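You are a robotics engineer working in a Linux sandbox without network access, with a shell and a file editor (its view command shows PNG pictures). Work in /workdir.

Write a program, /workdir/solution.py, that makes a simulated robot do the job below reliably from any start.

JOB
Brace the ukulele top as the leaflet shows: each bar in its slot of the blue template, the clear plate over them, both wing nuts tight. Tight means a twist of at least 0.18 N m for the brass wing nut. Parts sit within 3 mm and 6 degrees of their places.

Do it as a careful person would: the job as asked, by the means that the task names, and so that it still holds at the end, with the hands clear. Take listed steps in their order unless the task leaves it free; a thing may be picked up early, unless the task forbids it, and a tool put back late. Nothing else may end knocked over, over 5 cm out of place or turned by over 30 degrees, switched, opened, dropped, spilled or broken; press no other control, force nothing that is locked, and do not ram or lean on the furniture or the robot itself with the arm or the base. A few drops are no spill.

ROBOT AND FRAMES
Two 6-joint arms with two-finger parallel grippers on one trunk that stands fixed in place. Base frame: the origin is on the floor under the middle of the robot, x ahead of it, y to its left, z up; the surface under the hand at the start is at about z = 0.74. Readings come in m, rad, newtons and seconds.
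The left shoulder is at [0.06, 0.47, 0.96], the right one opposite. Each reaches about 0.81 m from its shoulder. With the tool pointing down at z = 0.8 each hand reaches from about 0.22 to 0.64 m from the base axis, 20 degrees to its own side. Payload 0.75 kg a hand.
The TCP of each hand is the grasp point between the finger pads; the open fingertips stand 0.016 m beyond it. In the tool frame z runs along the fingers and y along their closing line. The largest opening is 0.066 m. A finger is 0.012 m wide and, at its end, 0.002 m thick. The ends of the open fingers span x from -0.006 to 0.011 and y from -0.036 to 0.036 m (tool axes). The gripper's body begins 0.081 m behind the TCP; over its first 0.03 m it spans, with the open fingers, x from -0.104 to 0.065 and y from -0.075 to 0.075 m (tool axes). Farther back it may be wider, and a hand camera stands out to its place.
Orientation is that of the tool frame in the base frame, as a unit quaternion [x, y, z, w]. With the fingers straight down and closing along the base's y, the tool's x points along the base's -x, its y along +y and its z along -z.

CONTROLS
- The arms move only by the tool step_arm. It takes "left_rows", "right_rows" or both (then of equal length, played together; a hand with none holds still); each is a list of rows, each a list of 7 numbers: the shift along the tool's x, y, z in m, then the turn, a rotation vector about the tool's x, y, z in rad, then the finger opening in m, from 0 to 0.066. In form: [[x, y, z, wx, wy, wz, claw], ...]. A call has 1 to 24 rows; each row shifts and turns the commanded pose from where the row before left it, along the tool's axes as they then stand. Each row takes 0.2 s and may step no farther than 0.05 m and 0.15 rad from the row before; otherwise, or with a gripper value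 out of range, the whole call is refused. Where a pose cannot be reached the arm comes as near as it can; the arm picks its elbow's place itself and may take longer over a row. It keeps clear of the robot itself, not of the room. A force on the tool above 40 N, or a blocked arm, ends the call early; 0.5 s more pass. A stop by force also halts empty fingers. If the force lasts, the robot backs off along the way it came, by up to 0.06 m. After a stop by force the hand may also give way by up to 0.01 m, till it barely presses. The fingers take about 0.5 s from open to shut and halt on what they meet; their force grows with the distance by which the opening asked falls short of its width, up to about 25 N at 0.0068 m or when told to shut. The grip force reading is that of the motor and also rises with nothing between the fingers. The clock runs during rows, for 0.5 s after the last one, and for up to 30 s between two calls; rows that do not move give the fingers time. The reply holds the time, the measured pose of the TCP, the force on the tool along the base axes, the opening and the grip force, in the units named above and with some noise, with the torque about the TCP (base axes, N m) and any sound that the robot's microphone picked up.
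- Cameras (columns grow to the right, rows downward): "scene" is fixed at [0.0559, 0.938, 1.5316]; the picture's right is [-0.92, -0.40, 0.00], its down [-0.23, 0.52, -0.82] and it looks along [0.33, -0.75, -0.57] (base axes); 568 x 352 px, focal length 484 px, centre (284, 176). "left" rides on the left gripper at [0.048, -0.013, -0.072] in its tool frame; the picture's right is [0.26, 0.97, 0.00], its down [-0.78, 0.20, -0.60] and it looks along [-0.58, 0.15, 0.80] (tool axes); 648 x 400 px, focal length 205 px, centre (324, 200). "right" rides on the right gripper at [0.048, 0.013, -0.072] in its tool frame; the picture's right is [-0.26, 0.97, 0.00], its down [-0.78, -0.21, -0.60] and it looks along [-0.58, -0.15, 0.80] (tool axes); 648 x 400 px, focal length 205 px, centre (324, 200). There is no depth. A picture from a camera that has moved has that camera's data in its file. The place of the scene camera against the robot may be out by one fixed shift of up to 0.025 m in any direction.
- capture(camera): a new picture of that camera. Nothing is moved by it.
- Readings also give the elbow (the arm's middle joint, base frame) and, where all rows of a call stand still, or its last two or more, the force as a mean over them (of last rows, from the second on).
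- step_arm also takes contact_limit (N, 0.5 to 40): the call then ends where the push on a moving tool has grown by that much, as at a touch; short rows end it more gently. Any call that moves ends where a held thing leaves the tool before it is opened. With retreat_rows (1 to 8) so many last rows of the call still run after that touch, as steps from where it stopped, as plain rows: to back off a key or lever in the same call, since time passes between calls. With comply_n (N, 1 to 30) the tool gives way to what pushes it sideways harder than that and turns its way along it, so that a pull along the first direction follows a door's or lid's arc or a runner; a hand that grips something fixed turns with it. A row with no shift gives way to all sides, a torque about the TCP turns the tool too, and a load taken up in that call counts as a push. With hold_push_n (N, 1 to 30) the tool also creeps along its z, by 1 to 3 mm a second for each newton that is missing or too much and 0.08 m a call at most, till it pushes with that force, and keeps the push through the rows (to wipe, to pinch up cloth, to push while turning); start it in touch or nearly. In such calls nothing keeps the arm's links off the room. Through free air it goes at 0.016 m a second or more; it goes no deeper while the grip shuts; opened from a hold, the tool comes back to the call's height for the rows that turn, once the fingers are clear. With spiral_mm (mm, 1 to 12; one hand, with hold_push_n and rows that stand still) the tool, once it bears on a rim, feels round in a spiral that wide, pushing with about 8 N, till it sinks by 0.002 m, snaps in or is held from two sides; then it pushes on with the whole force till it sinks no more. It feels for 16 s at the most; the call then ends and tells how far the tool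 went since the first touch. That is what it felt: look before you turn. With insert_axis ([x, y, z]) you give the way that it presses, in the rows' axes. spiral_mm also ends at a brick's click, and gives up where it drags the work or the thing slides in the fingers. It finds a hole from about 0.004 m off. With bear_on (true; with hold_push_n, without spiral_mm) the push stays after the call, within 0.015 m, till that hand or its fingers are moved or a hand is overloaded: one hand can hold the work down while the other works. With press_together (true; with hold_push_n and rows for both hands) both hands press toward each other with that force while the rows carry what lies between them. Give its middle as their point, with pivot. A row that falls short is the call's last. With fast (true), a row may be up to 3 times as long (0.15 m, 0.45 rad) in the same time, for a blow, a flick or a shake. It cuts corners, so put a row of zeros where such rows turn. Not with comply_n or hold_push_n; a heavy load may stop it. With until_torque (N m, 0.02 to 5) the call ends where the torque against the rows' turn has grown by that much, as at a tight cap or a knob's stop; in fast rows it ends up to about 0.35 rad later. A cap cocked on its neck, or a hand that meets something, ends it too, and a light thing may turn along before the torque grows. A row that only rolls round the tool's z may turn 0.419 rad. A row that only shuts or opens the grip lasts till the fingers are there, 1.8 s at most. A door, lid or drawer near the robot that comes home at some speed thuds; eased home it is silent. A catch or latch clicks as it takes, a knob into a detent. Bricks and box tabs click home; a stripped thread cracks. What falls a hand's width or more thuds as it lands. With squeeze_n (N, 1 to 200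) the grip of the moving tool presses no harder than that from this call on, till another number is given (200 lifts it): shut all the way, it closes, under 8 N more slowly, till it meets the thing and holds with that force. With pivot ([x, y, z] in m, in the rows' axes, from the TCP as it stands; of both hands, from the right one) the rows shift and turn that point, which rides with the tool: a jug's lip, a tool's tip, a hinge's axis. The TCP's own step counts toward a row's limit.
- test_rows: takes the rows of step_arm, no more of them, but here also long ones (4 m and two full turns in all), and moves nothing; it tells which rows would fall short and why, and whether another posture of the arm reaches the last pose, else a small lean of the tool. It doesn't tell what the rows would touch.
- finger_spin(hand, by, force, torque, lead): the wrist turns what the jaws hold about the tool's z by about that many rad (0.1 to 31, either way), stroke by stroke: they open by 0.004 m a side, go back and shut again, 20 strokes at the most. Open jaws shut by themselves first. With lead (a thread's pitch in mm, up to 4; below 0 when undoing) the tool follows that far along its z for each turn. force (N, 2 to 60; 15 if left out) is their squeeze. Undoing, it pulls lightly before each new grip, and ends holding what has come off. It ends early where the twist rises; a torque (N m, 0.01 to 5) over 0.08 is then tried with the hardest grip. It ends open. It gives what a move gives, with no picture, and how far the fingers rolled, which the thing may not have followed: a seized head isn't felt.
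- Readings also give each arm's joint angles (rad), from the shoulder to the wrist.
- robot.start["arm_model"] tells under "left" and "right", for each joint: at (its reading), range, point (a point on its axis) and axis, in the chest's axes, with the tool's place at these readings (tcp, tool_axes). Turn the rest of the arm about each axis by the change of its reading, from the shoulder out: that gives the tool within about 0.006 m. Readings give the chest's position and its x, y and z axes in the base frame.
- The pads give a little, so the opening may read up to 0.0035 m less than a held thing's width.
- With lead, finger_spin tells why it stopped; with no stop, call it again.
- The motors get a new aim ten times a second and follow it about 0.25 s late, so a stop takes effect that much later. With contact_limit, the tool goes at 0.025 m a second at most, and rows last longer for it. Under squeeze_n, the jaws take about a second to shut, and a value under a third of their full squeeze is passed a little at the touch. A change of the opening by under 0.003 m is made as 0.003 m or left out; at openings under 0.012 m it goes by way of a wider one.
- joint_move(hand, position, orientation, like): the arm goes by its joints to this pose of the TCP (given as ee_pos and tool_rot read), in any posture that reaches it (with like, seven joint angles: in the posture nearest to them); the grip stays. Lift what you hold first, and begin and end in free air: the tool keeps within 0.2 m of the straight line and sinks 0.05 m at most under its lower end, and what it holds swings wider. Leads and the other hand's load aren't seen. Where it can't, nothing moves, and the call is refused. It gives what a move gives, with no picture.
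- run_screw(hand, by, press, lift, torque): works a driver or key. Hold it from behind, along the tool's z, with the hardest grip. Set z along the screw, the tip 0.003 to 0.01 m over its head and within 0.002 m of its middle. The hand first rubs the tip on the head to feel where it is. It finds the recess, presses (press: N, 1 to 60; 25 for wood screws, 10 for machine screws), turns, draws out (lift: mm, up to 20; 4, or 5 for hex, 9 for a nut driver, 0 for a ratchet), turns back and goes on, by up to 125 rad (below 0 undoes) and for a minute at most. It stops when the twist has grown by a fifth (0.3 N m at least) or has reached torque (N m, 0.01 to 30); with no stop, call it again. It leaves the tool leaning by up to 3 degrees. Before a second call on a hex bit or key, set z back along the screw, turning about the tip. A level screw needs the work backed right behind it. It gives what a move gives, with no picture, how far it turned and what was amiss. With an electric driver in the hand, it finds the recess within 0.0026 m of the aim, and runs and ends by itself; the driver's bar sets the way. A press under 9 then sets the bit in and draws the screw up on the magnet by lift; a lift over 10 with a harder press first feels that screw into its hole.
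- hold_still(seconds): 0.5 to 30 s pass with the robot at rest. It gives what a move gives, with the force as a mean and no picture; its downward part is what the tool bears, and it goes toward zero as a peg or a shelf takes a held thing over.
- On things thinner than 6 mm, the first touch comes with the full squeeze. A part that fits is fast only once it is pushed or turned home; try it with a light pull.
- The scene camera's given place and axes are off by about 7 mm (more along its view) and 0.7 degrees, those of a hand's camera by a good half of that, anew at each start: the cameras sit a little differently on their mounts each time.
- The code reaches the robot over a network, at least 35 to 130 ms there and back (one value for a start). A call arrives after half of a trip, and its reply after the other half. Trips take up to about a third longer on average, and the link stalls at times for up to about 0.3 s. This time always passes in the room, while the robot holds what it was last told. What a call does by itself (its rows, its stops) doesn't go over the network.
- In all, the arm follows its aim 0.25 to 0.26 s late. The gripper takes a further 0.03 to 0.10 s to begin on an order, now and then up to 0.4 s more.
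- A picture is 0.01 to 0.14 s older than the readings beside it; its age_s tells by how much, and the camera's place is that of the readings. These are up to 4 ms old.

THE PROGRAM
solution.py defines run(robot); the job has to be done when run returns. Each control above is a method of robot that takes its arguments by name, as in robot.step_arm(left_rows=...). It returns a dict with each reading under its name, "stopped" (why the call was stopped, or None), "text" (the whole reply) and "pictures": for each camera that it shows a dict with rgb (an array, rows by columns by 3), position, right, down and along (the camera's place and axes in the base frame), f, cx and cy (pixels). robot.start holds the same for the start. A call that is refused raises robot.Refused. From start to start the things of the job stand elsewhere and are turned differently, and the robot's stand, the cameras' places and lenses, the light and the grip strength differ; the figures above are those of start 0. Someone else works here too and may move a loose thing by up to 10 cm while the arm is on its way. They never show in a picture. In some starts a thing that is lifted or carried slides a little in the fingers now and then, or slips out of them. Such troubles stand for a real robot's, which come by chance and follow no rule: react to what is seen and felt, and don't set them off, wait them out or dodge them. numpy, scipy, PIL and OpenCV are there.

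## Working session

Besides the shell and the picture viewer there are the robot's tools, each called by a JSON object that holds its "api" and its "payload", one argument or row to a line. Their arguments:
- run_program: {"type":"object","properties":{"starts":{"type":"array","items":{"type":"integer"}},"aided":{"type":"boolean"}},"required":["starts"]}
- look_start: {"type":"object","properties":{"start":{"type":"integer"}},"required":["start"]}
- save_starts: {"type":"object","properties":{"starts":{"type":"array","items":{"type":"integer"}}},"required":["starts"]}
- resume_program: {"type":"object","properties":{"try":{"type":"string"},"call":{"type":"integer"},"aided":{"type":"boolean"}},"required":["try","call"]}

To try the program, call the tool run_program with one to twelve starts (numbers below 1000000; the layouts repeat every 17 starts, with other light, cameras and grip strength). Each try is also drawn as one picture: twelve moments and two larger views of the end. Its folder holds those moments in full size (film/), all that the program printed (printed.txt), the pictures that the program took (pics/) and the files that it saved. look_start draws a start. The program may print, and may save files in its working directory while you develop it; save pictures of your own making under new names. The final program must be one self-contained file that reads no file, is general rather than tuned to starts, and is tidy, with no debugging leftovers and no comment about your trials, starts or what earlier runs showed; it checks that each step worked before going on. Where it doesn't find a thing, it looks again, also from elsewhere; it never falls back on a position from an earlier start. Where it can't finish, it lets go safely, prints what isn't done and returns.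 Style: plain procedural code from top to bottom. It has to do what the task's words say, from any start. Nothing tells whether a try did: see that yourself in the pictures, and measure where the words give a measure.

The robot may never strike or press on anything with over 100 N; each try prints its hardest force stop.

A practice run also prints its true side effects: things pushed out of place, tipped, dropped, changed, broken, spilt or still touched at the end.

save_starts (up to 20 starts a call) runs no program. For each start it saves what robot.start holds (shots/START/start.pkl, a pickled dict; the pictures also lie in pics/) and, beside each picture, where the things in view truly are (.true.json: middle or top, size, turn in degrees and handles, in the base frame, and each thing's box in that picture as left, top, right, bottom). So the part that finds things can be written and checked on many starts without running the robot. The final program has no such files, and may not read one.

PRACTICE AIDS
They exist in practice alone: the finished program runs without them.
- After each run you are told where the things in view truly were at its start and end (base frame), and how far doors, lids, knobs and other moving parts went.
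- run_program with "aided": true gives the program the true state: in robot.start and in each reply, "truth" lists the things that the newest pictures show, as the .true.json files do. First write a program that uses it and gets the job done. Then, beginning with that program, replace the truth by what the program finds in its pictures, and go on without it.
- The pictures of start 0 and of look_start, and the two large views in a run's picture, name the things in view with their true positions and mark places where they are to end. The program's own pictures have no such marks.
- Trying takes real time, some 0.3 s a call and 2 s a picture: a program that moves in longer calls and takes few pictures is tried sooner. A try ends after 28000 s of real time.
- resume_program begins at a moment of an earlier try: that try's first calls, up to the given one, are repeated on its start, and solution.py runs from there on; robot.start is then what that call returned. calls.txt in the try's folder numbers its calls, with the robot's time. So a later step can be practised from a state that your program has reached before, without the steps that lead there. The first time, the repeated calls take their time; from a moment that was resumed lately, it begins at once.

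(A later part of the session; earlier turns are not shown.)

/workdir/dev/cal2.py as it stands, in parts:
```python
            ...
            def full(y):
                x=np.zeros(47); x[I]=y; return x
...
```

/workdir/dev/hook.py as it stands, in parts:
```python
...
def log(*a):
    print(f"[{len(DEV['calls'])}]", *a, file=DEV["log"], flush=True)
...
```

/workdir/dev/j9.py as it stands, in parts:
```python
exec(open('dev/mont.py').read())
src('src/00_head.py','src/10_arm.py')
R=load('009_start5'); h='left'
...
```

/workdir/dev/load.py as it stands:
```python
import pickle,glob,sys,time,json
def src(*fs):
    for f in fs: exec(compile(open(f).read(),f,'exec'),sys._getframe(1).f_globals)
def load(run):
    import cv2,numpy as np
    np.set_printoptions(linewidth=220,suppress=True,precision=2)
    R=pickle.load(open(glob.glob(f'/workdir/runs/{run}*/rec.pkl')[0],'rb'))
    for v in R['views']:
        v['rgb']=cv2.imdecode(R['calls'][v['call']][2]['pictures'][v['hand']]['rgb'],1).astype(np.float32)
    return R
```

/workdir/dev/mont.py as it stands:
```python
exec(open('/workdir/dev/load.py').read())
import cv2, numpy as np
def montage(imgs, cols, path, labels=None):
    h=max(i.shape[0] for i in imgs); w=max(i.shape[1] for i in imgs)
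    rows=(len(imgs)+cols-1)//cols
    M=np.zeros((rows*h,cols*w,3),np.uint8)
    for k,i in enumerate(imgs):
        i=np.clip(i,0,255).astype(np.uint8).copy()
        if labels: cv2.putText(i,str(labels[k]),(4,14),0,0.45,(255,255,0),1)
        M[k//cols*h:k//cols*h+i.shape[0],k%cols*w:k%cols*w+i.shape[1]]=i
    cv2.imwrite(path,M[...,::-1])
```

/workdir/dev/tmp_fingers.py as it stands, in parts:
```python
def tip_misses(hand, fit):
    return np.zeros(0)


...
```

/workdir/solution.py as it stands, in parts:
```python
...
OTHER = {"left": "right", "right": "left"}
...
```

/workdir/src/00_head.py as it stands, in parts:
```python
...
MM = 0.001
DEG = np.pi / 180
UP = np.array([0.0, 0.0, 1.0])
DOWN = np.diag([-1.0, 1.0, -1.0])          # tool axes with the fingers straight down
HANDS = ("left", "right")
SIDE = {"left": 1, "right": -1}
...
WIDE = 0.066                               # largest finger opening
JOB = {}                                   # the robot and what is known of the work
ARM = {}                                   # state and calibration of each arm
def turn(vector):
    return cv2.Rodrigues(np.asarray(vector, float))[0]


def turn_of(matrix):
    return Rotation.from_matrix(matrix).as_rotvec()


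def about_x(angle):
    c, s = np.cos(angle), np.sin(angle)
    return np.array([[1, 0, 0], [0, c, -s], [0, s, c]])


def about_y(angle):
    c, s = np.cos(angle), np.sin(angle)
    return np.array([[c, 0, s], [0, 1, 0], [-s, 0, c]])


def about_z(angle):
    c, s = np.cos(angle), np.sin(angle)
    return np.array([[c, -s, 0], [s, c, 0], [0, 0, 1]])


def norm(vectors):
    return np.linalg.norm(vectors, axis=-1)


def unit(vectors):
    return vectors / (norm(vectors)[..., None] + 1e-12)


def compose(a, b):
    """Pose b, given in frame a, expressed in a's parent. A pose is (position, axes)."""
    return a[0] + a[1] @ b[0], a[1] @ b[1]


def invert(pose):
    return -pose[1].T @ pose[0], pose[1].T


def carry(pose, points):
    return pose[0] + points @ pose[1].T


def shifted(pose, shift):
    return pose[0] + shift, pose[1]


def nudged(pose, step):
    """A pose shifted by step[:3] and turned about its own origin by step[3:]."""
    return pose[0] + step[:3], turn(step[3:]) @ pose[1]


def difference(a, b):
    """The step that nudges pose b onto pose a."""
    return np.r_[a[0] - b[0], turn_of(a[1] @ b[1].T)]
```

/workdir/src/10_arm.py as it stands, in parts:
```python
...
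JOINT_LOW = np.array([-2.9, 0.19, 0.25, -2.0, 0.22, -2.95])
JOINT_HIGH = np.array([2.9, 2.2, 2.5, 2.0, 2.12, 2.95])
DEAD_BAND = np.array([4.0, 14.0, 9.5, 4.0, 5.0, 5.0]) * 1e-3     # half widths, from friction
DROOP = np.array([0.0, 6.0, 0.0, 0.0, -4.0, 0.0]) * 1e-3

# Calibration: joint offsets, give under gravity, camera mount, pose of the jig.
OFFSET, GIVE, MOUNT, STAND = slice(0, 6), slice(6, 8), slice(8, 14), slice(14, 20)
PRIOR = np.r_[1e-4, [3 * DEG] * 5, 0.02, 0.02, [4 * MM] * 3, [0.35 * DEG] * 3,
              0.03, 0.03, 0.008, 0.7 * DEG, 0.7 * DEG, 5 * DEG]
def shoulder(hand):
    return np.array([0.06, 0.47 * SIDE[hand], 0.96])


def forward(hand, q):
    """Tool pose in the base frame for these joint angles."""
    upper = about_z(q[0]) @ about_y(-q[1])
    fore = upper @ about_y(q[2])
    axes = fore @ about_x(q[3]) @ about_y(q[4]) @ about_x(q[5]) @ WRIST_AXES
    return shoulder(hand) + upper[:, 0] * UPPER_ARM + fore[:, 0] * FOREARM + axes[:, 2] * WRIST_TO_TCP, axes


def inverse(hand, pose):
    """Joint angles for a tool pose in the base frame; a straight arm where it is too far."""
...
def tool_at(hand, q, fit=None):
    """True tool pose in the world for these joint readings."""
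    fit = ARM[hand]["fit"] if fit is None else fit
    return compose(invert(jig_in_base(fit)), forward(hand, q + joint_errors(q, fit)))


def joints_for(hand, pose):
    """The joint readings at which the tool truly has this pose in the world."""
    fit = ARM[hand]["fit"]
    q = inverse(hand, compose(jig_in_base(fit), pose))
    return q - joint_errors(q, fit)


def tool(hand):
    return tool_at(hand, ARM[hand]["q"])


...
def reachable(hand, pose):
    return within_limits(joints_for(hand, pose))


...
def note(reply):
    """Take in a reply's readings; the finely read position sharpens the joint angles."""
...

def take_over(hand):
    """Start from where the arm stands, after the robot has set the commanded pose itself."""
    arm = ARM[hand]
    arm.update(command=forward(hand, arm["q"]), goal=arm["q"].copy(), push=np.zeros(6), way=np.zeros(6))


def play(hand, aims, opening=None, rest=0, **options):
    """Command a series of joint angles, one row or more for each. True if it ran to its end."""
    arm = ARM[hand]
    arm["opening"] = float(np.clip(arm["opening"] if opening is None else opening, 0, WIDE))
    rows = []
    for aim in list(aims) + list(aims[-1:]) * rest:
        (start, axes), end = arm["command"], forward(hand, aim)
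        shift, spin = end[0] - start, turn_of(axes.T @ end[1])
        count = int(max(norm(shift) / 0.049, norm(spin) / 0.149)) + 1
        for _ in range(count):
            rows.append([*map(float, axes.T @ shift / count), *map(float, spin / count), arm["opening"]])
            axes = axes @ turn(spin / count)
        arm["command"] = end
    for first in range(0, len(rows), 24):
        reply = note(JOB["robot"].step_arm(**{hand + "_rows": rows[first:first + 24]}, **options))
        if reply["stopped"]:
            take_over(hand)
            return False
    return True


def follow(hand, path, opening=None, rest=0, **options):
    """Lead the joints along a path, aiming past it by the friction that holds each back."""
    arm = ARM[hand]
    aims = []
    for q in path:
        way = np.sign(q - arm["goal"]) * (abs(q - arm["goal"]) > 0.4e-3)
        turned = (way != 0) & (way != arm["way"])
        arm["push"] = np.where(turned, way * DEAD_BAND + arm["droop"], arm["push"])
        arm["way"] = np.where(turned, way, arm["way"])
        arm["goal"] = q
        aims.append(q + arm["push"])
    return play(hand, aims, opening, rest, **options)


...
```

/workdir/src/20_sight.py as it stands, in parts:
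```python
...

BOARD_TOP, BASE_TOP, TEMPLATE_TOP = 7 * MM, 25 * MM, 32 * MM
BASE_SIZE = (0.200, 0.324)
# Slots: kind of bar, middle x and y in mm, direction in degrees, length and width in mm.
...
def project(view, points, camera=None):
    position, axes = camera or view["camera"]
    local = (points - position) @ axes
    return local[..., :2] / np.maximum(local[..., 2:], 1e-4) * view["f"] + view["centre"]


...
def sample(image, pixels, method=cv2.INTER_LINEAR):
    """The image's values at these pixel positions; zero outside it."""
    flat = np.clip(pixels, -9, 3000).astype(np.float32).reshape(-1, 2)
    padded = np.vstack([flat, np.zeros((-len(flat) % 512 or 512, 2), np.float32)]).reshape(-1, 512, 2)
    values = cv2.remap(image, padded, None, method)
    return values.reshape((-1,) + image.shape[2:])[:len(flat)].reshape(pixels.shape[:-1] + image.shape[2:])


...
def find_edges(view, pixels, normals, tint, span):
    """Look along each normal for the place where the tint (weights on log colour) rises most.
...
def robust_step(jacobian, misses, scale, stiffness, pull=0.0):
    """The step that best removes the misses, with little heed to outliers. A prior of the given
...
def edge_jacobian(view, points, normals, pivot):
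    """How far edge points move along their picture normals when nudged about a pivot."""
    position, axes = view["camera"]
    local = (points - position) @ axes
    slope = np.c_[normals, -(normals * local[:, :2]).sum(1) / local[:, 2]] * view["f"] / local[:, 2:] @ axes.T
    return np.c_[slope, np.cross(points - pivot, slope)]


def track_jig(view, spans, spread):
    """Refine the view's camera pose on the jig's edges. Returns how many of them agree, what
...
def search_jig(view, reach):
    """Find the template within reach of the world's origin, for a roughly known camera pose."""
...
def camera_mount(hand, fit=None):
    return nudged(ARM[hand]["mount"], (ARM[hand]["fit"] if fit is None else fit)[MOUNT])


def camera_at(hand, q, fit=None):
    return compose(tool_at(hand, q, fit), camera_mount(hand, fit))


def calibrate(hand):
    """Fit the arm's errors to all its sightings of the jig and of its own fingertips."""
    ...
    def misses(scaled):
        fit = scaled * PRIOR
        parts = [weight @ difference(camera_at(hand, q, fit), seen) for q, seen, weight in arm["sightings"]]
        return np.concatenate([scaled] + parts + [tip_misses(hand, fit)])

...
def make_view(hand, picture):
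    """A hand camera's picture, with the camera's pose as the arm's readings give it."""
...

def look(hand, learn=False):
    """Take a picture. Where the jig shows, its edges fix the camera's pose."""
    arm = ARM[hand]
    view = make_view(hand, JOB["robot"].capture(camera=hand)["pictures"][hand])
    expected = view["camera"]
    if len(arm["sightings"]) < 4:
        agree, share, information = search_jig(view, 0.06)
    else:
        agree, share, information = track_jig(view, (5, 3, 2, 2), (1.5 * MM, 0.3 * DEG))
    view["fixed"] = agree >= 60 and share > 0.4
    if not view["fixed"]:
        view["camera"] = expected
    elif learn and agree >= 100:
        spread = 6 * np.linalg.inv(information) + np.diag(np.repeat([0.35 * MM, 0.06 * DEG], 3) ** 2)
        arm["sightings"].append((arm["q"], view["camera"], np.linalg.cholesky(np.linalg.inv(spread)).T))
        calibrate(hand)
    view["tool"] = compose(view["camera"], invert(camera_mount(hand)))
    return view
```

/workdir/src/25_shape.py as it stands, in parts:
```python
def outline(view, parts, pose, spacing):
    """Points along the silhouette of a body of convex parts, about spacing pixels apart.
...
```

```bash
cd /workdir && python3 - <<'EOF'
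s=open('src/10_arm.py').read()
i=s.index('def take_over')
s=s[:i]+'''def take_over(hand):
    """Start from where the arm stands, after the robot has set the commanded pose itself."""
    arm = ARM[hand]
    arm.update(command=forward(hand, arm["q"]), goal=arm["q"].copy(), way=np.zeros(6), trim=DROOP.copy())


def play(hand, aims, opening=None, rest=0, **options):
    """Command a series of joint angles, one row or more for each. True if it ran to its end."""
    arm = ARM[hand]
    arm["opening"] = float(np.clip(arm["opening"] if opening is None else opening, 0, WIDE))
    rows = []
    for aim in list(aims) + list(aims[-1:]) * rest:
        (start, axes), end = arm["command"], forward(hand, np.clip(aim, JOINT_LOW - SPARE, JOINT_HIGH + SPARE))
        shift, spin = end[0] - start, turn_of(axes.T @ end[1])
        rolls = norm(spin[:2]) + norm(shift) < 1e-7
        count = int(max(norm(shift) / 0.049, norm(spin) / (0.41 if rolls else 0.149))) + 1
        for _ in range(count):
            row = np.r_[axes.T @ shift, spin] / count
            rows.append([*map(float, row * (abs(row) > 1e-8)), arm["opening"]])
            axes = axes @ turn(spin / count)
        arm["command"] = end
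    for first in range(0, len(rows), 24):
        reply = note(JOB["robot"].step_arm(**{hand + "_rows": rows[first:first + 24]}, **options))
        if reply["stopped"] or "out of reach" in reply["text"]:
            take_over(hand)
            return False
    return True


def follow(hand, path, opening=None, rest=0, **options):
    """Lead the joints along a path, aiming past it by the friction that holds each back."""
    arm = ARM[hand]
    aims = []
    for q in path:
        arm["way"] = np.where(abs(q - arm["goal"]) > 0.3e-3, np.sign(q - arm["goal"]), arm["way"])
        arm["goal"] = q
        aims.append(q + arm["way"] * DEAD_BAND + arm["trim"])
    return play(hand, aims, opening, rest, **options)


def line(hand, start, end, pace):
    """Joint path along the straight line between two poses, in steps of at most pace."""
    step = difference(end, start)
    count = int(max(norm(step[:3]) / pace, norm(step[3:]) / (4 * pace))) + 1
    return [joints_for(hand, nudged(start, step * (i + 1) / count)) for i in range(count)]


def aim_of(hand):
    return tool_at(hand, ARM[hand]["goal"])


def glide(hand, pose, pace=0.012, opening=None, rest=0):
    return follow(hand, line(hand, aim_of(hand), pose, pace), opening, rest)


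def set_fingers(hand, opening, rest=1, **options):
    arm = ARM[hand]
    return play(hand, [inverse(hand, arm["command"])], opening, rest, **options)


def approach(hand, pose, back):
    """Come to a pose from a little way back, so that friction holds each joint on a known side.
    The miss trims the aim of later moves; it is returned."""
    arm = ARM[hand]
    goal = joints_for(hand, pose)
    run_up = joints_for(hand, shifted(pose, back)) - goal
    start = np.where(abs(run_up) > RUN_UP, run_up, np.where(run_up > 1.5e-3, RUN_UP, -RUN_UP))
    run_up *= start * run_up > 0
    if follow(hand, [goal + start] * 2 + [goal + 0.6 * run_up + 0.4 * (start - run_up)]
              + [goal + share * run_up for share in (0.33, 0.17, 0.07, 0)]):
        arm["trim"] = np.clip(arm["trim"] + 0.75 * (goal - arm["q"]), -0.03, 0.03)
    return difference(pose, tool(hand))


def settle(hand, pose, back=0.015 * UP, tolerance=1 * MM, tries=4):
    """Approach a pose in free air until the miss across the way in is within tolerance."""
    for _ in range(tries):
        miss = approach(hand, pose, back)
        along = miss[:3] @ unit(back)
        if max(norm(miss[:3] - along * unit(back)), abs(along) / 2, 0.06 * norm(miss[3:])) < tolerance:
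            return True
    return False


'''
s=s.replace('''DROOP = np.array([0.0, 6.0, 0.0, 0.0, -4.0, 0.0]) * 1e-3
''','''DROOP = np.array([0.0, 5.0, 0.0, 0.0, -4.0, 0.0]) * 1e-3
RUN_UP = 6e-3                               # least travel of a joint in a careful approach
SPARE = 0.03                                # how far past the limits a joint may be aimed
''').replace("[4.0, 14.0, 9.5, 4.0, 5.0, 5.0]","[3.0, 12.0, 8.0, 3.0, 3.0, 3.5]")
open('src/10_arm.py','w').write(s)
EOF
cat > src/12_parts.py <<'EOF'
# ---------------------------------------------------------------- shapes

def block(xs, ys, zs):
    """Corners of a box whose extents are given in mm."""
    return np.array([[x, y, z] for z in zs for y in ys for x in xs]) * MM


def frustum(near, far):
    """Corners of the solid between two rectangles, each (xs, ys, z) in mm."""
    return np.vstack([block(xs, ys, [z]) for xs, ys, z in (near, far)])


def prism(profile, width):
    return np.array([[x, y, z] for x, z in profile for y in (-width / 2, width / 2)]) * MM


def cylinder(radius, zs):
    a = np.arange(0, 360, 15) * DEG
    return np.vstack([np.c_[radius * np.cos(a), radius * np.sin(a), z + 0 * a] for z in zs]) * MM


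def bar_shape(length, width):
    half = [(length / 2, -6.5), (length / 2, 0.5), (length / 2 - 12, 6.5)]
    return [prism(half + [(-x, z) for x, z in half], width)]


# Each part has its origin in its middle, x along its length and z up.
NUT_WING = np.array([(5.4, -7.8), (11.2, -6.1), (17, 2.5), (15, 8.5), (10, 7.1), (4.7, -0.3)])
SHAPES = {"long cross bar": bar_shape(108, 9), "short cross bar": bar_shape(84, 9),
          "long brace": bar_shape(88, 7), "short brace": bar_shape(42, 7),
          "wing nut": [cylinder(7.5, (-8.5, 0.5)), prism(NUT_WING, 3.2), prism(NUT_WING * [-1, 1], 3.2)],
          "plate": [block((-85, 85), (-10, 10), (-9, 9))]}          # seen by its wooden handle
PLATE_SHEET = block((-160, 160), (-42, 42), (-17, -9))
HALF = {kind: np.vstack(parts).max(0) for kind, parts in SHAPES.items()}

# A finger, with y counted outward from its pad, and the rest of the gripper, in the tool frame.
TIP = np.array([3.4, 0, 16]) * MM
FINGER_END = frustum(((-1.55, 8.3), (0, 1.6), 16), ((-14.2, 15.6), (3.4, 17.3), -20))
FINGER = [frustum(((-1.6, 8.3), (0, 1.8), 16), ((-21, 23), (5.5, 26), -40)),
          frustum(((-21, 23), (5.5, 26), -40), ((-24, 31), (6, 26), -52)),
          frustum(((-24, 31), (6, 26), -52), ((-26, 24), (7, 27), -68))]
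GRIPPER = [block((-26, 30), (-64, 64), (-81, -102)), block((-104, -45), (-28, 28), (-91, -135)),
           block((34, 65), (-25, 25), (-72, -95)), block((-32, 32), (-32, 32), (-102, -230))]


def both_fingers(parts, gap):
    return [(part + [0, gap / 2, 0]) * [1, side, 1] for side in (-1, 1) for part in parts]


def fill(corners, spacing):
    """A grid of points throughout a solid of eight corners."""
    solid = corners.reshape(2, 2, 2, 3)
    for axis in range(3):
        near, far = solid.take([0], axis), solid.take([1], axis)
        count = int(norm(far - near).max() / spacing) + 2
        solid = np.concatenate([near + (far - near) * share for share in np.linspace(0, 1, count)], axis)
    return solid.reshape(-1, 3)


FINGER_POINTS = np.vstack([fill(part, 11 * MM) for part in FINGER])
GRIPPER_POINTS = np.vstack([fill(part, 17 * MM) for part in GRIPPER])


EOF
cat > src/15_room.py <<'EOF'
# ---------------------------------------------------------------- room to move

BOARD_TOP, BASE_TOP, TEMPLATE_TOP, STUD_TOP = 7 * MM, 25 * MM, 32 * MM, 67 * MM
STUD_Y = 0.146
HERE = (np.zeros(3), np.eye(3))


def solid(corners, pose=HERE, round_=False):
    """An obstacle: the box, or upright cylinder, that holds these points of a posed body."""
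    low, high = corners.min(0), corners.max(0)
    return carry(pose, (low + high) / 2), pose[1], (high - low) / 2, round_


def obstacles(skip=None):
    """The bench, the jig, what stands around the board, and the parts that lie about."""
    jig = JOB["place"]
    found = [solid(block((-900, 900), (-900, 900), (-200, 0))), solid(block((-110, 230), (-240, 300), (-50, 7))),
             solid(block((-100, 100), (-162, 162), (0, 25)), jig), solid(block((-92, 92), (-127, 127), (0, 32)), jig),
             solid(block((0, 100), (-178, 248), (0, 290)), (np.array([0.236, 0, 0]), about_y(20 * DEG))),
             solid(block((-100, 170), (-490, -280), (0, 31))), solid(block((170, 300), (-450, -300), (0, 50))),
             solid(block((-400, 600), (470, 900), (0, 115)))]
    found += [solid(cylinder(3, (0, 67)) + [0, y, 0], jig, True) for y in (-STUD_Y, STUD_Y)]
    for position, sections in JOB["bottles"]:
        found += [solid(cylinder(radius, (0, top)) + position, HERE, True) for radius, top in sections]
    for thing in JOB["things"]:
        if thing is not skip and thing["hand"] is None:
            found.append(solid(np.vstack(SHAPES[thing["kind"]]), thing["pose"]))
            found += [solid(PLATE_SHEET, thing["pose"])] * (thing["kind"] == "plate")
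    return found


def distances(points, solids):
    """Distance from each point to the nearest obstacle, below zero inside it."""
    nearest = np.full(len(points), 0.05)
    low, high = points.min(0), points.max(0)
    for middle, axes, half, round_ in solids:
        reach = abs(axes) @ half + 0.05
        if np.all(middle - reach < high) and np.all(middle + reach > low):
            out = abs((points - middle) @ axes)
            out = np.c_[norm(out[:, :2]), out[:, 2]] - half[1:] if round_ else out - half
            nearest = np.minimum(nearest, norm(np.maximum(out, 0)) + np.minimum(out.max(1), 0))
    return nearest


def hand_points(opening, thing=None, grip=None):
    """Points of a gripper and of what it holds, in the tool frame, with the margin that each needs."""
    points = np.vstack(both_fingers([FINGER_POINTS], opening) + [GRIPPER_POINTS])
    margins = 1 * MM + 0.06 * np.minimum(TIP[2] - points[:, 2], 0.1)
    if thing is None:
        return points, margins
    size = HALF[thing["kind"]] / MM
    load = fill(PLATE_SHEET if thing["kind"] == "plate" else block(*np.c_[-size, size]), 14 * MM)
    return np.vstack([points, carry(invert(grip), load)]), np.r_[margins, np.zeros(len(load))]


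def clearance(pose, cloud, solids):
    return float((distances(carry(pose, cloud[0]), solids) - cloud[1]).min())


def load_of(hand):
    return next((thing for thing in JOB["things"] if thing["hand"] == hand), None)


def cloud_of(hand, opening=None):
    thing = load_of(hand)
    gap = ARM[hand]["gap"] if opening is None else max(opening, ARM[hand]["gap"])
    return hand_points(gap, thing, thing and thing["grip"])


def joint_path(corners, speed):
    path, limits = [], speed * np.array([0.075, 0.075, 0.1, 0.12, 0.12, 0.13])
    for a, b in zip(corners, corners[1:]):
        count = int(np.ceil((abs(b - a) / limits).max() - 1e-6))
        path += [a + (b - a) * (i + 1) / count for i in range(count)]
    return path or [corners[-1]]


def travel(hand, pose, opening=None, speed=1.0):
    """Take the hand to a pose by the lowest way that keeps clear of everything."""
    start, goal = ARM[hand]["goal"], joints_for(hand, pose)
    ends, cloud, solids = (aim_of(hand), pose), cloud_of(hand, opening), obstacles()
    room = [clearance(end, cloud, solids) for end in ends]
    base = carry(invert(JOB["jig"]), shoulder(hand))
    best = (-1.0, None)
    for height, retreat in [(0, 0), (0.09, 0), (0.13, 0), (0.17, 0), (0.15, 0.05), (0.2, 0.1), (0.26, 0.12)]:
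        vias = [shifted(end, max(height - end[0][2], 0) * UP + retreat * unit((base - end[0]) * [1, 1, 0])) for end in ends]
        corners = [start] + [np.clip(joints_for(hand, via), JOINT_LOW, JOINT_HIGH) for via in vias] + [goal]
        spare = 0.0
        for q in joint_path(corners, 0.5):
            at = tool_at(hand, q)
            need = min([0.018] + [r - 2 * MM + 0.15 * norm(difference(at, end) * [1, 1, 1, 0.1, 0.1, 0.1]) for r, end in zip(room, ends)])
            spare = min(spare, clearance(at, cloud, solids) - need)
        if spare > best[0]:
            best = spare, corners
        if spare == 0:
            break
    return follow(hand, joint_path(best[1], speed), opening, rest=1)


def park(hand):
    """Take the hand out of the other's way."""
    pose = compose(invert(JOB["jig"]), (np.array([0.27, 0.44 * SIDE[hand], 1.0]), DOWN))
    if norm(tool(hand)[0] - pose[0]) > 0.04:
        travel(hand, pose)


EOF
cat >> src/25_shape.py <<'EOF'


def fit_body(views, parts, pose, tint, spans, spread, slack=0.6 * MM, spacing=2.5):
    """Fit a body's silhouette to the edges in some views. spread is how far its pose may be out,
    as a matrix or along each axis; slack how far each camera may be.
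    Returns the pose, the share of the outline that agrees, how much is in sight, and the information."""
    start, count = pose, len(views)
    stiffness = np.eye(6 + 2 * count)
    stiffness[:6, :6] = np.linalg.inv(spread) if np.ndim(spread) == 2 else np.diag(1 / np.square(spread))
    stiffness[6:, 6:] /= (slack * views[0]["f"] / norm(pose[0] - views[0]["camera"][0]) + 1e-3) ** 2
    shifts = np.zeros(2 * count)
    for span in spans:
        rows, misses, sight, whole = [], [], 0, 0
        for number, view in enumerate(views):
            points, pixels, normals = outline(view, parts, pose, spacing)
            pixels = pixels + shifts[2 * number:2 * number + 2]
            use = sample(view["clear"], pixels) > 0.99
            sight, whole = sight + use.sum(), whole + len(use)
            if use.any():
                points, pixels, normals = points[use], pixels[use], normals[use]
                found, strength = find_edges(view, pixels, normals, np.tile(tint, (len(pixels), 1)), span)
                jacobian = np.c_[edge_jacobian(view, points, normals, pose[0]), np.zeros((len(points), 2 * count))]
                jacobian[:, 6 + 2 * number:8 + 2 * number] = normals
                rows.append(jacobian[strength > 0.025])
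                misses.append(((pixels - found) * normals).sum(1)[strength > 0.025])
        if sum(map(len, misses)) < 8:
            return start, 0.0, sight / whole, np.zeros((6, 6))
        rows, misses = np.vstack(rows), np.concatenate(misses)
        step, information = robust_step(rows, misses, max(0.4, span / 5), stiffness, np.r_[difference(start, pose), -shifts])
        pose, shifts = nudged(pose, step[:6]), shifts + step[6:]
    agree = np.exp(-((misses + rows @ step) / 0.8) ** 2).sum()
    return pose, agree / sight, sight / whole, information[:6, :6]


def mask_of(view, parts, pose, margin):
    """1 where these convex parts cover the picture, or come within margin pixels of it."""
    mask = np.zeros(view["rgb"].shape[:2], np.uint8)
    for part in parts:
        corners = np.clip(project(view, carry(pose, part)), -20000, 20000)
        cv2.fillConvexPoly(mask, cv2.convexHull(np.round(corners).astype(np.int32)), 1)
    return cv2.dilate(mask, cv2.getStructuringElement(cv2.MORPH_ELLIPSE, (2 * margin + 1,) * 2)).astype(np.float32)


def clear_of_fingers(view):
    own = {**view, "camera": camera_mount(view["hand"])}
    clear = 1 - mask_of(own, both_fingers([FINGER_END] + FINGER_ROOT, view["gap"]), HERE, 2)
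    clear[:3] = clear[-3:] = clear[:, :3] = clear[:, -3:] = 0
    return clear


def find_fingertips(hand, views):
    """Tell from the fingertips' outline where the camera truly sits on the gripper."""
    arm = ARM[hand]
    mount, ends = arm["mount"], both_fingers([FINGER_END], views[0]["gap"])
    view = {**views[0], "rgb": np.max([view["rgb"] for view in views], 0), "camera": mount}
    points, _, normals = outline(view, ends, HERE, 2)
    points, normals = points[points[:, 2] > -0.01], normals[points[:, 2] > -0.01]
    light = np.log(view["rgb"].sum(2) + 40)
    slopes = np.dstack([ndimage.gaussian_filter(light, 1.5, order=order) for order in ((0, 1), (1, 0))])
    slopes /= norm(slopes)[..., None] + 0.06
    axis = np.arange(-13.5, 14, 1.5) * MM
    shifts = np.stack(np.meshgrid(axis, axis, axis), -1).reshape(-1, 3)
    shift = shifts[(sample(slopes, project(view, points + shifts[:, None])) * normals).sum((1, 2)).argmax()]
    view["clear"] = mask_of(view, [points], (shift, np.eye(3)), 6)
    pose, share, _, information = fit_body([view], [end - mount[0] for end in ends], (mount[0] + shift, np.eye(3)),
                                           [0.33] * 3, (4, 3, 2, 2), PRIOR[MOUNT], slack=0, spacing=2)
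    if share > 0.4:
        seen = compose((mount[0], np.eye(3)), compose(invert(pose), mount))
        spread = 4 * np.linalg.inv(information + np.diag(1 / (9 * PRIOR[MOUNT] ** 2))) + np.diag([0.2 * MM] * 3 + [0] * 3) ** 2
        arm["tips"] = [(seen, np.linalg.cholesky(np.linalg.inv(spread)).T)]
    return share


EOF
python3 - <<'EOF'
s=open('/workdir/src/12_parts.py').read()
s=s.replace("FINGER = [frustum","FINGER_ROOT = [frustum(((-14.2, 15.6), (3.4, 17.3), -20), ((-22, 30), (6, 23), -49)),\n               frustum(((-22, 30), (6, 23), -49), ((-26, 27), (7, 25), -66))]\nFINGER = [frustum")
open('/workdir/src/12_parts.py','w').write(s)
s=open('/workdir/src/20_sight.py').read()
s=s.replace("BOARD_TOP, BASE_TOP, TEMPLATE_TOP = 7 * MM, 25 * MM, 32 * MM\n","")
s=s.replace("        return np.concatenate([scaled] + parts + [tip_misses(hand, fit)])","        parts += [weight @ difference(camera_mount(hand, fit), seen) for seen, weight in arm[\"tips\"]]\n        return np.concatenate([scaled] + parts)")
i=s.index('def look(')
s=s[:i]+'''def look(hand):
    return make_view(hand, JOB["robot"].capture(camera=hand)["pictures"][hand])


def fix_on_jig(view, reach):
    """The camera's pose in the jig's frame and its information matrix, or None. The jig is
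    searched for within reach if its edges are not where they were."""
    trial = {**view, "camera": compose(invert(JOB["place"]), view["camera"])}
    start = trial["camera"]
    agree, share, information = track_jig(trial, (6, 4, 3, 2, 2), (1.5 * MM, 0.25 * DEG))
    if (agree < 50 or share < 0.5) and reach:
        trial["camera"] = start
        agree, share, information = search_jig(trial, reach)
    return (trial["camera"], information) if agree >= 50 and share > 0.35 else None


def sight_jig(view, reach=0.03):
    """Where the jig stands as this hand sees it; None if it doesn't show. The jig lies loose
    on the board, so its known place follows."""
    fix = fix_on_jig(view, reach)
    if fix is None:
        return None
    jig = compose(view["camera"], invert(fix[0]))
    place = jig[0] * [1, 1, 0], about_z(np.arctan2(jig[1][1, 0], jig[1][0, 0]))
    moved = compose(place, invert(JOB["place"]))
    for thing in JOB["things"]:
        if thing["done"]:
            thing["pose"] = compose(moved, thing["pose"])
    JOB["place"], ARM[view["hand"]]["jig"] = place, jig
    return jig


'''
open('/workdir/src/20_sight.py','w').write(s)
EOF
cat > src/80_setup.py <<'EOF'
# ---------------------------------------------------------------- getting ready

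def begin(robot):
    JOB.clear()
    JOB.update(robot=robot, jig=(np.array([0.4, 0.0, 0.74]), np.eye(3)), place=HERE, filled=[], things=[])
    JOB["bottles"] = [(np.array([x, 0.34, 0]), s) for x, s in ((-0.03, [(23, 40), (15, 52)]), (0.045, [(14, 62), (7, 80)]), (0.115, [(11, 68), (6, 85)]), (0.19, [(19, 80), (10, 100)]))]
    for hand in HANDS:
        ARM[hand] = {"fit": np.zeros(len(PRIOR)), "sightings": [], "tips": [], "opening": WIDE, "jig": HERE}
    note(robot.start)
    for hand in HANDS:
        take_over(hand)
        picture = robot.start["pictures"][hand]
        axes = Rotation.from_matrix(np.array([picture["right"], picture["down"], picture["along"]]).T).as_matrix()
        ARM[hand]["mount"] = compose(invert(ARM[hand]["command"]), (np.array(picture["position"]), axes))


def gaze(hand, target, distance, heading, pitch=0.0, roll=0.0, ahead=0.3):
    """Tool pose from which the camera has the target in the free part of its picture."""
    axes = about_z(heading) @ about_y(pitch) @ about_x(roll) @ DOWN
    sight = unit(np.array([-ahead, 0.1 * SIDE[hand], 1.0]))
    return target - axes @ (distance * sight + camera_mount(hand)[0]), axes


def locate_jig():
    best = None
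    for hand in HANDS:
        view = make_view(hand, JOB["robot"].start["pictures"][hand])
        read = compose(JOB["jig"], view["camera"])
        agree, share, _ = search_jig(view, 0.25)
        if best is None or agree > best[0]:
            best = agree, compose(read, invert(view["camera"]))
    position, axes = best[1]
    JOB["jig"] = np.array([position[0], position[1], 0.74]), about_z(np.arctan2(axes[1, 0], axes[0, 0]))
    return best[0]


def bearing(hand, point):
    """Direction from the shoulder to a point of the world."""
    offset = point - carry(invert(JOB["jig"]), shoulder(hand))
    return np.arctan2(offset[1], offset[0])


def learn_arm(hand):
    """Look at the jig from postures far apart, and fit the arm's errors to what is seen."""
    arm, cloud, solids = ARM[hand], hand_points(WIDE), obstacles()
    poses = [gaze(hand, 0.03 * UP, distance, bearing(hand, np.zeros(3)) + heading, pitch, roll)
             for distance in (0.19, 0.26) for heading in (-1.8, -0.9, 0, 0.9, 1.8)
             for pitch in (-0.4, 0, 0.35) for roll in (-0.45, 0, 0.45)]
    poses = [pose for pose in poses if reachable(hand, pose) and clearance(pose, cloud, solids) > 0.04]
    spread = np.array([joints_for(hand, pose) for pose in poses]) * [4, 3, 2, 1.5, 1.5, 0.6]
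    order = [int(np.argmin(norm(spread - spread.mean(0))))]
    while len(order) < 13:
        order.append(int(np.argmax(np.min([norm(spread - spread[i]) for i in order], 0))))
    views = []
    for i in sorted(order[:8], key=lambda i: spread[i, 5]) + order[8:]:
        travel(hand, poses[i])
        views.append(look(hand))
        find_fingertips(hand, views)
        calibrate(hand)
        views[-1].update(camera=camera_at(hand, arm["q"]), clear=clear_of_fingers(views[-1]))
        trial = dict(views[-1])
        agree, share, information = search_jig(trial, 0.06) if len(arm["sightings"]) < 5 else track_jig(trial, (8, 6, 4, 3, 2, 2), (0.01, 0.03))
        log("calib", hand, agree, round(share, 2), difference(trial["camera"], views[-1]["camera"]) * 1000, len(arm["tips"]))
        if agree >= 100 and share > 0.35:
            doubt = 6 * np.linalg.inv(information) + np.diag(np.repeat([0.35 * MM, 0.06 * DEG], 3) ** 2)
            arm["sightings"].append((arm["q"], trial["camera"], np.linalg.cholesky(np.linalg.inv(doubt)).T))
            calibrate(hand)
        if len(arm["sightings"]) >= 8:
            break
    for view in views:
        view["camera"] = camera_at(hand, view["q"])
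    log("fit", hand, arm["fit"] * 1000)
    return views


EOF
cat > dev/chk.py <<'EOF'
exec(open('dev/mont.py').read())
src('src/00_head.py','src/10_arm.py','src/12_parts.py','src/15_room.py','src/20_sight.py','src/25_shape.py','src/80_setup.py')
R=load('008'); V=R['views']; ARM.update(R['arm']); JOB.update(R['job']); 
for h,ids in (('left',range(8,16)),('right',range(0,8))):
    for n in (1,3,8):
        t=time.time(); sh=find_fingertips(h,[V[i] for i in ids[:n]]); print(h,n,sh,difference(ARM[h]['tips'][0][0],ARM[h]['mount'])*1000,time.time()-t)
    print(ARM[h]['fit']*1000); calibrate(h); print(ARM[h]['fit']*1000)
out=[]
for i in (27,29,52,53,55,50):
    v=V[i]; c=clear_of_fingers(v); im=255*(v['rgb']/255)**.6; im[(cv2.dilate(c,np.ones((3,3)))-c)>0]=(255,0,255); out.append(im)
montage(out,3,'v/a.png')
print(len(hand_points(.02)[0]))
EOF
export OMP_NUM_THREADS=1 OPENBLAS_NUM_THREADS=1; python3 dev/chk.py
```

```text
left 1 0.949794289872415 [ 1.6   6.73  1.78 -0.96  0.43  3.71] 0.9052305221557617
left 3 0.9735795883724282 [ 1.62  6.89  1.72 -0.21  0.4   4.99] 0.23856687545776367
left 8 0.9834020216766276 [ 1.61  6.69  1.68 -1.13  0.76  3.81] 0.1407487392425537
[  0.    -2.24   3.44 -14.46 -33.54  18.64  -2.61   0.11   2.29   6.48  -1.56   2.29   0.77  -0.37  -1.09  -8.4    0.03   1.43   4.86 -18.99]
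[  0.    -1.28  -0.35 -14.56 -36.05  14.39   1.14 -11.7    1.99   6.93   1.3    2.     1.17   5.55   1.18 -11.72   0.04  -3.98   1.06 -20.29]
right 1 0.794568459633317 [ 2.33  0.71  1.22 -0.36  4.57 -2.87] 0.11553096771240234
right 3 0.9616322191813822 [ 2.16  0.53  1.15 -2.49  6.88 -3.19] 0.12007713317871094
right 8 0.9722360702952557 [ 2.11  0.57  1.24 -2.34  7.17 -2.72] 0.12913036346435547
[  0.    -2.82 -14.98  21.83  16.14 -39.62  -0.72  -1.49   2.58   0.73  -1.43  -5.7    9.49  -0.51  -4.85  -4.01   3.34  -3.44  -3.   -11.87]
[  0.    -8.59 -21.61  22.    14.72 -35.83   1.29 -16.52   2.22   0.4    0.83  -5.46  10.16  -4.36  -2.94  -1.78   0.47  -2.86  -3.54 -12.09]
1000
```

View /workdir/v/a.png

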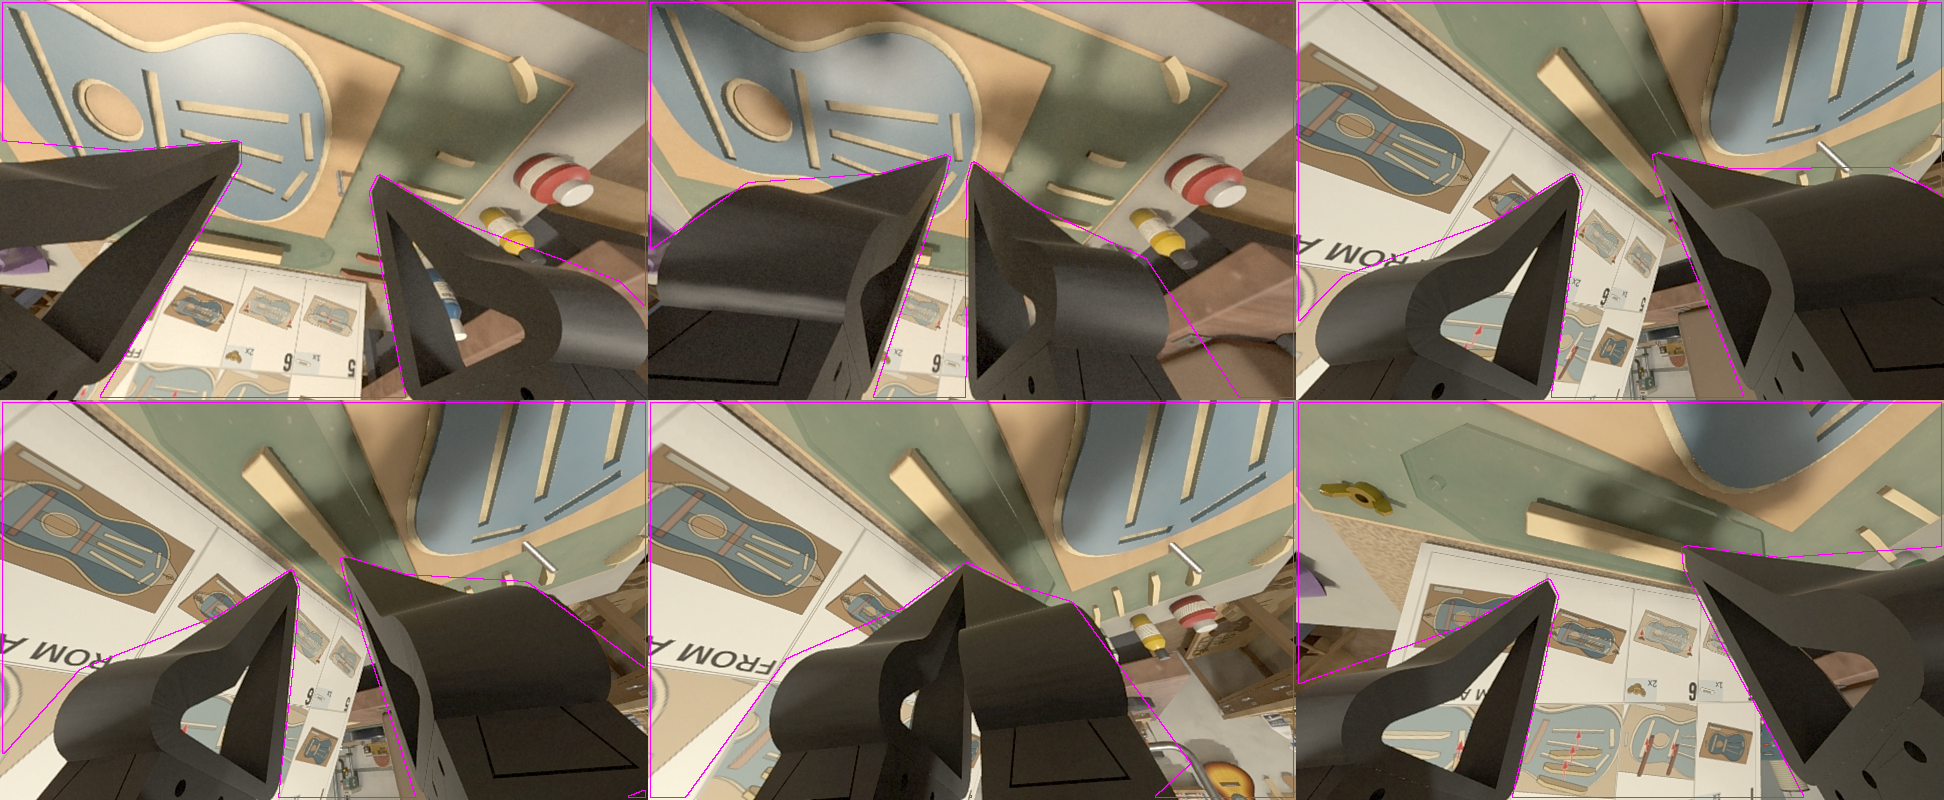

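```bash
cd /workdir && cat >> src/80_setup.py <<'EOF'
def viewpoint(hand, target, distance, heading, sight=-UP, ahead=0.2):
    """A pose within reach and clear of things from which the target is seen, as nearly as may be
    along the given line of sight and with the hand turned to the given heading."""
    options = []
    for swing in (0, -0.4, 0.4, -0.8, 0.8, -1.3, 1.3, -2, 2):
        for pitch in np.arange(-0.9, 0.61, 0.15):
            for roll in np.arange(-0.75, 0.76, 0.25):
                for farther in (0, 0.03, 0.07):
                    pose = gaze(hand, target, distance + farther, heading + swing, pitch, roll, ahead)
                    seen = unit(target - carry(pose, ARM[hand]["mount"][0]))
                    options.append((norm(seen - sight) + 0.25 * abs(swing) + 5 * farther, pose))
    cloud, solids = cloud_of(hand), obstacles()
    for _, pose in sorted(options, key=lambda option: option[0]):
        if reachable(hand, pose) and clearance(pose, cloud, solids) > 0.012:
            return pose
    return None


def look_at(hand, target, distance, heading, sight=-UP, ahead=0.2):
    pose = viewpoint(hand, np.asarray(target, float), distance, heading, sight, ahead)
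    if pose is None:
        return None
    park(OTHER[hand])
    travel(hand, pose)
    return look(hand)


EOF
cat > dev/hook.py <<'EOF'


# ---- dev hooks
import pickle, time, traceback
DEV = {"views": [], "calls": [], "log": open("log.txt", "w"), "truth": None, "clock": 0, "seen": {}}
np.set_printoptions(linewidth=200, suppress=True, precision=2)
def log(*a):
    print(f"[{len(DEV['calls'])} {DEV['clock']:.0f}s]", *[round(x, 4) if isinstance(x, float) else x for x in a], file=DEV["log"], flush=True)
class Rec:
    def __init__(s, r): s.r = r; s.start = r.start; s.Refused = r.Refused
    def __getattr__(s, n):
        def f(**k):
            o = getattr(s.r, n)(**k)
            if o.get("truth") is not None: DEV["truth"] = o["truth"]
            DEV["clock"] = o.get("clock", DEV["clock"])
            d = dict(o)
            if d.get("pictures"): d["pictures"] = {c: {**p, "rgb": cv2.imencode(".png", p["rgb"])[1]} for c, p in d["pictures"].items()}
            DEV["calls"].append((n, k, d))
            if o.get("stopped"): log("STOPPED", n, o["stopped"])
            extra = [l for l in o.get("text", "").split("\n") if not l.startswith(("clock", "left_", "right_", "chest", "left joints", "right joints"))]
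            if extra and n != "capture": log("TEXT", n, " | ".join(extra)[:400])
            return o
        return f
_look = look
def look(hand):
    v = _look(hand)
    DEV["views"].append({**{a: b for a, b in v.items() if a in ("hand", "f", "q", "centre", "gap", "camera")}, "call": len(DEV["calls"]) - 1, "tag": DEV.get("tag"),
                         "tools": {h: tool(h) for h in HANDS}, "gaps": {h: ARM[h]["gap"] for h in HANDS}, "mount": camera_mount(hand), "truth": DEV["truth"],
                         "things": [dict(t) for t in JOB["things"]], "place": JOB["place"], "filled": list(JOB["filled"])})
    return v
_run = run
def run(robot):
    t = time.time()
    try: _run(Rec(robot))
    except Exception:
        log(traceback.format_exc()); print(traceback.format_exc()[-500:])
    log("real time", time.time() - t, "cpu", time.process_time())
    pickle.dump({"start": robot.start, "calls": DEV["calls"], "views": DEV["views"], "arm": ARM, "job": {k: v for k, v in JOB.items() if k != "robot"}}, open("rec.pkl", "wb"))
EOF
cat > dev/exp3.py <<'EOF'
def run(robot):
    begin(robot); locate_jig()
    for h in HANDS:
        p = (np.array([0.27, 0.44 * SIDE[h], 1.0]), DOWN)
        travel(h, compose(invert(JOB["jig"]), p))
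        note(robot.joint_move(hand=h, position=list(map(float, p[0])), orientation=[0.0, 1.0, 0.0, 0.0]))
        log("jm", h, (inverse(h, p) - ARM[h]["q"]) * 1000)
        take_over(h); ARM[h].update(command=p, goal=inverse(h, p))
    for h in ("right", "left"):
        DEV["tag"] = "calib"; learn_arm(h); DEV["tag"] = "survey"
        s = SIDE[h]
        T = [(-0.09, 0.255), (0.05, 0.255), (0.19, 0.265)] if s > 0 else [(-0.04, -0.225), (0.14, -0.225)]
        for x, y in T: look_at(h, (x, y, 0.01), 0.21, -s * np.pi / 2)
        for x, y in T[::-1]: look_at(h, (x, y, 0.01), 0.19, 0)
        for y in ((0.04, 0.1) if s > 0 else (-0.09, -0.02)):
            g = (np.array([0.0, y, 0.085]), about_z(-s * np.pi / 2 if s > 0 else 0) @ DOWN)
            if not reachable(h, g): continue
            travel(h, shifted(g, 0.015 * UP))
            for i in range(4):
                e = approach(h, g, 0.015 * UP); log("appr", h, e * 1000, ARM[h]["trim"] * 1000, ARM[h]["way"])
        park(h)
EOF
cat > build.sh <<'EOF'
#!/bin/sh
# usage: build.sh main.py  (dev build with hooks)
cd /workdir && cat src/[0-8]*.py "$@" dev/hook.py > solution.py && python3 -m py_compile solution.py && wc -l solution.py
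EOF
chmod +x build.sh; ./build.sh dev/exp3.py
```

```text
938 solution.py
```

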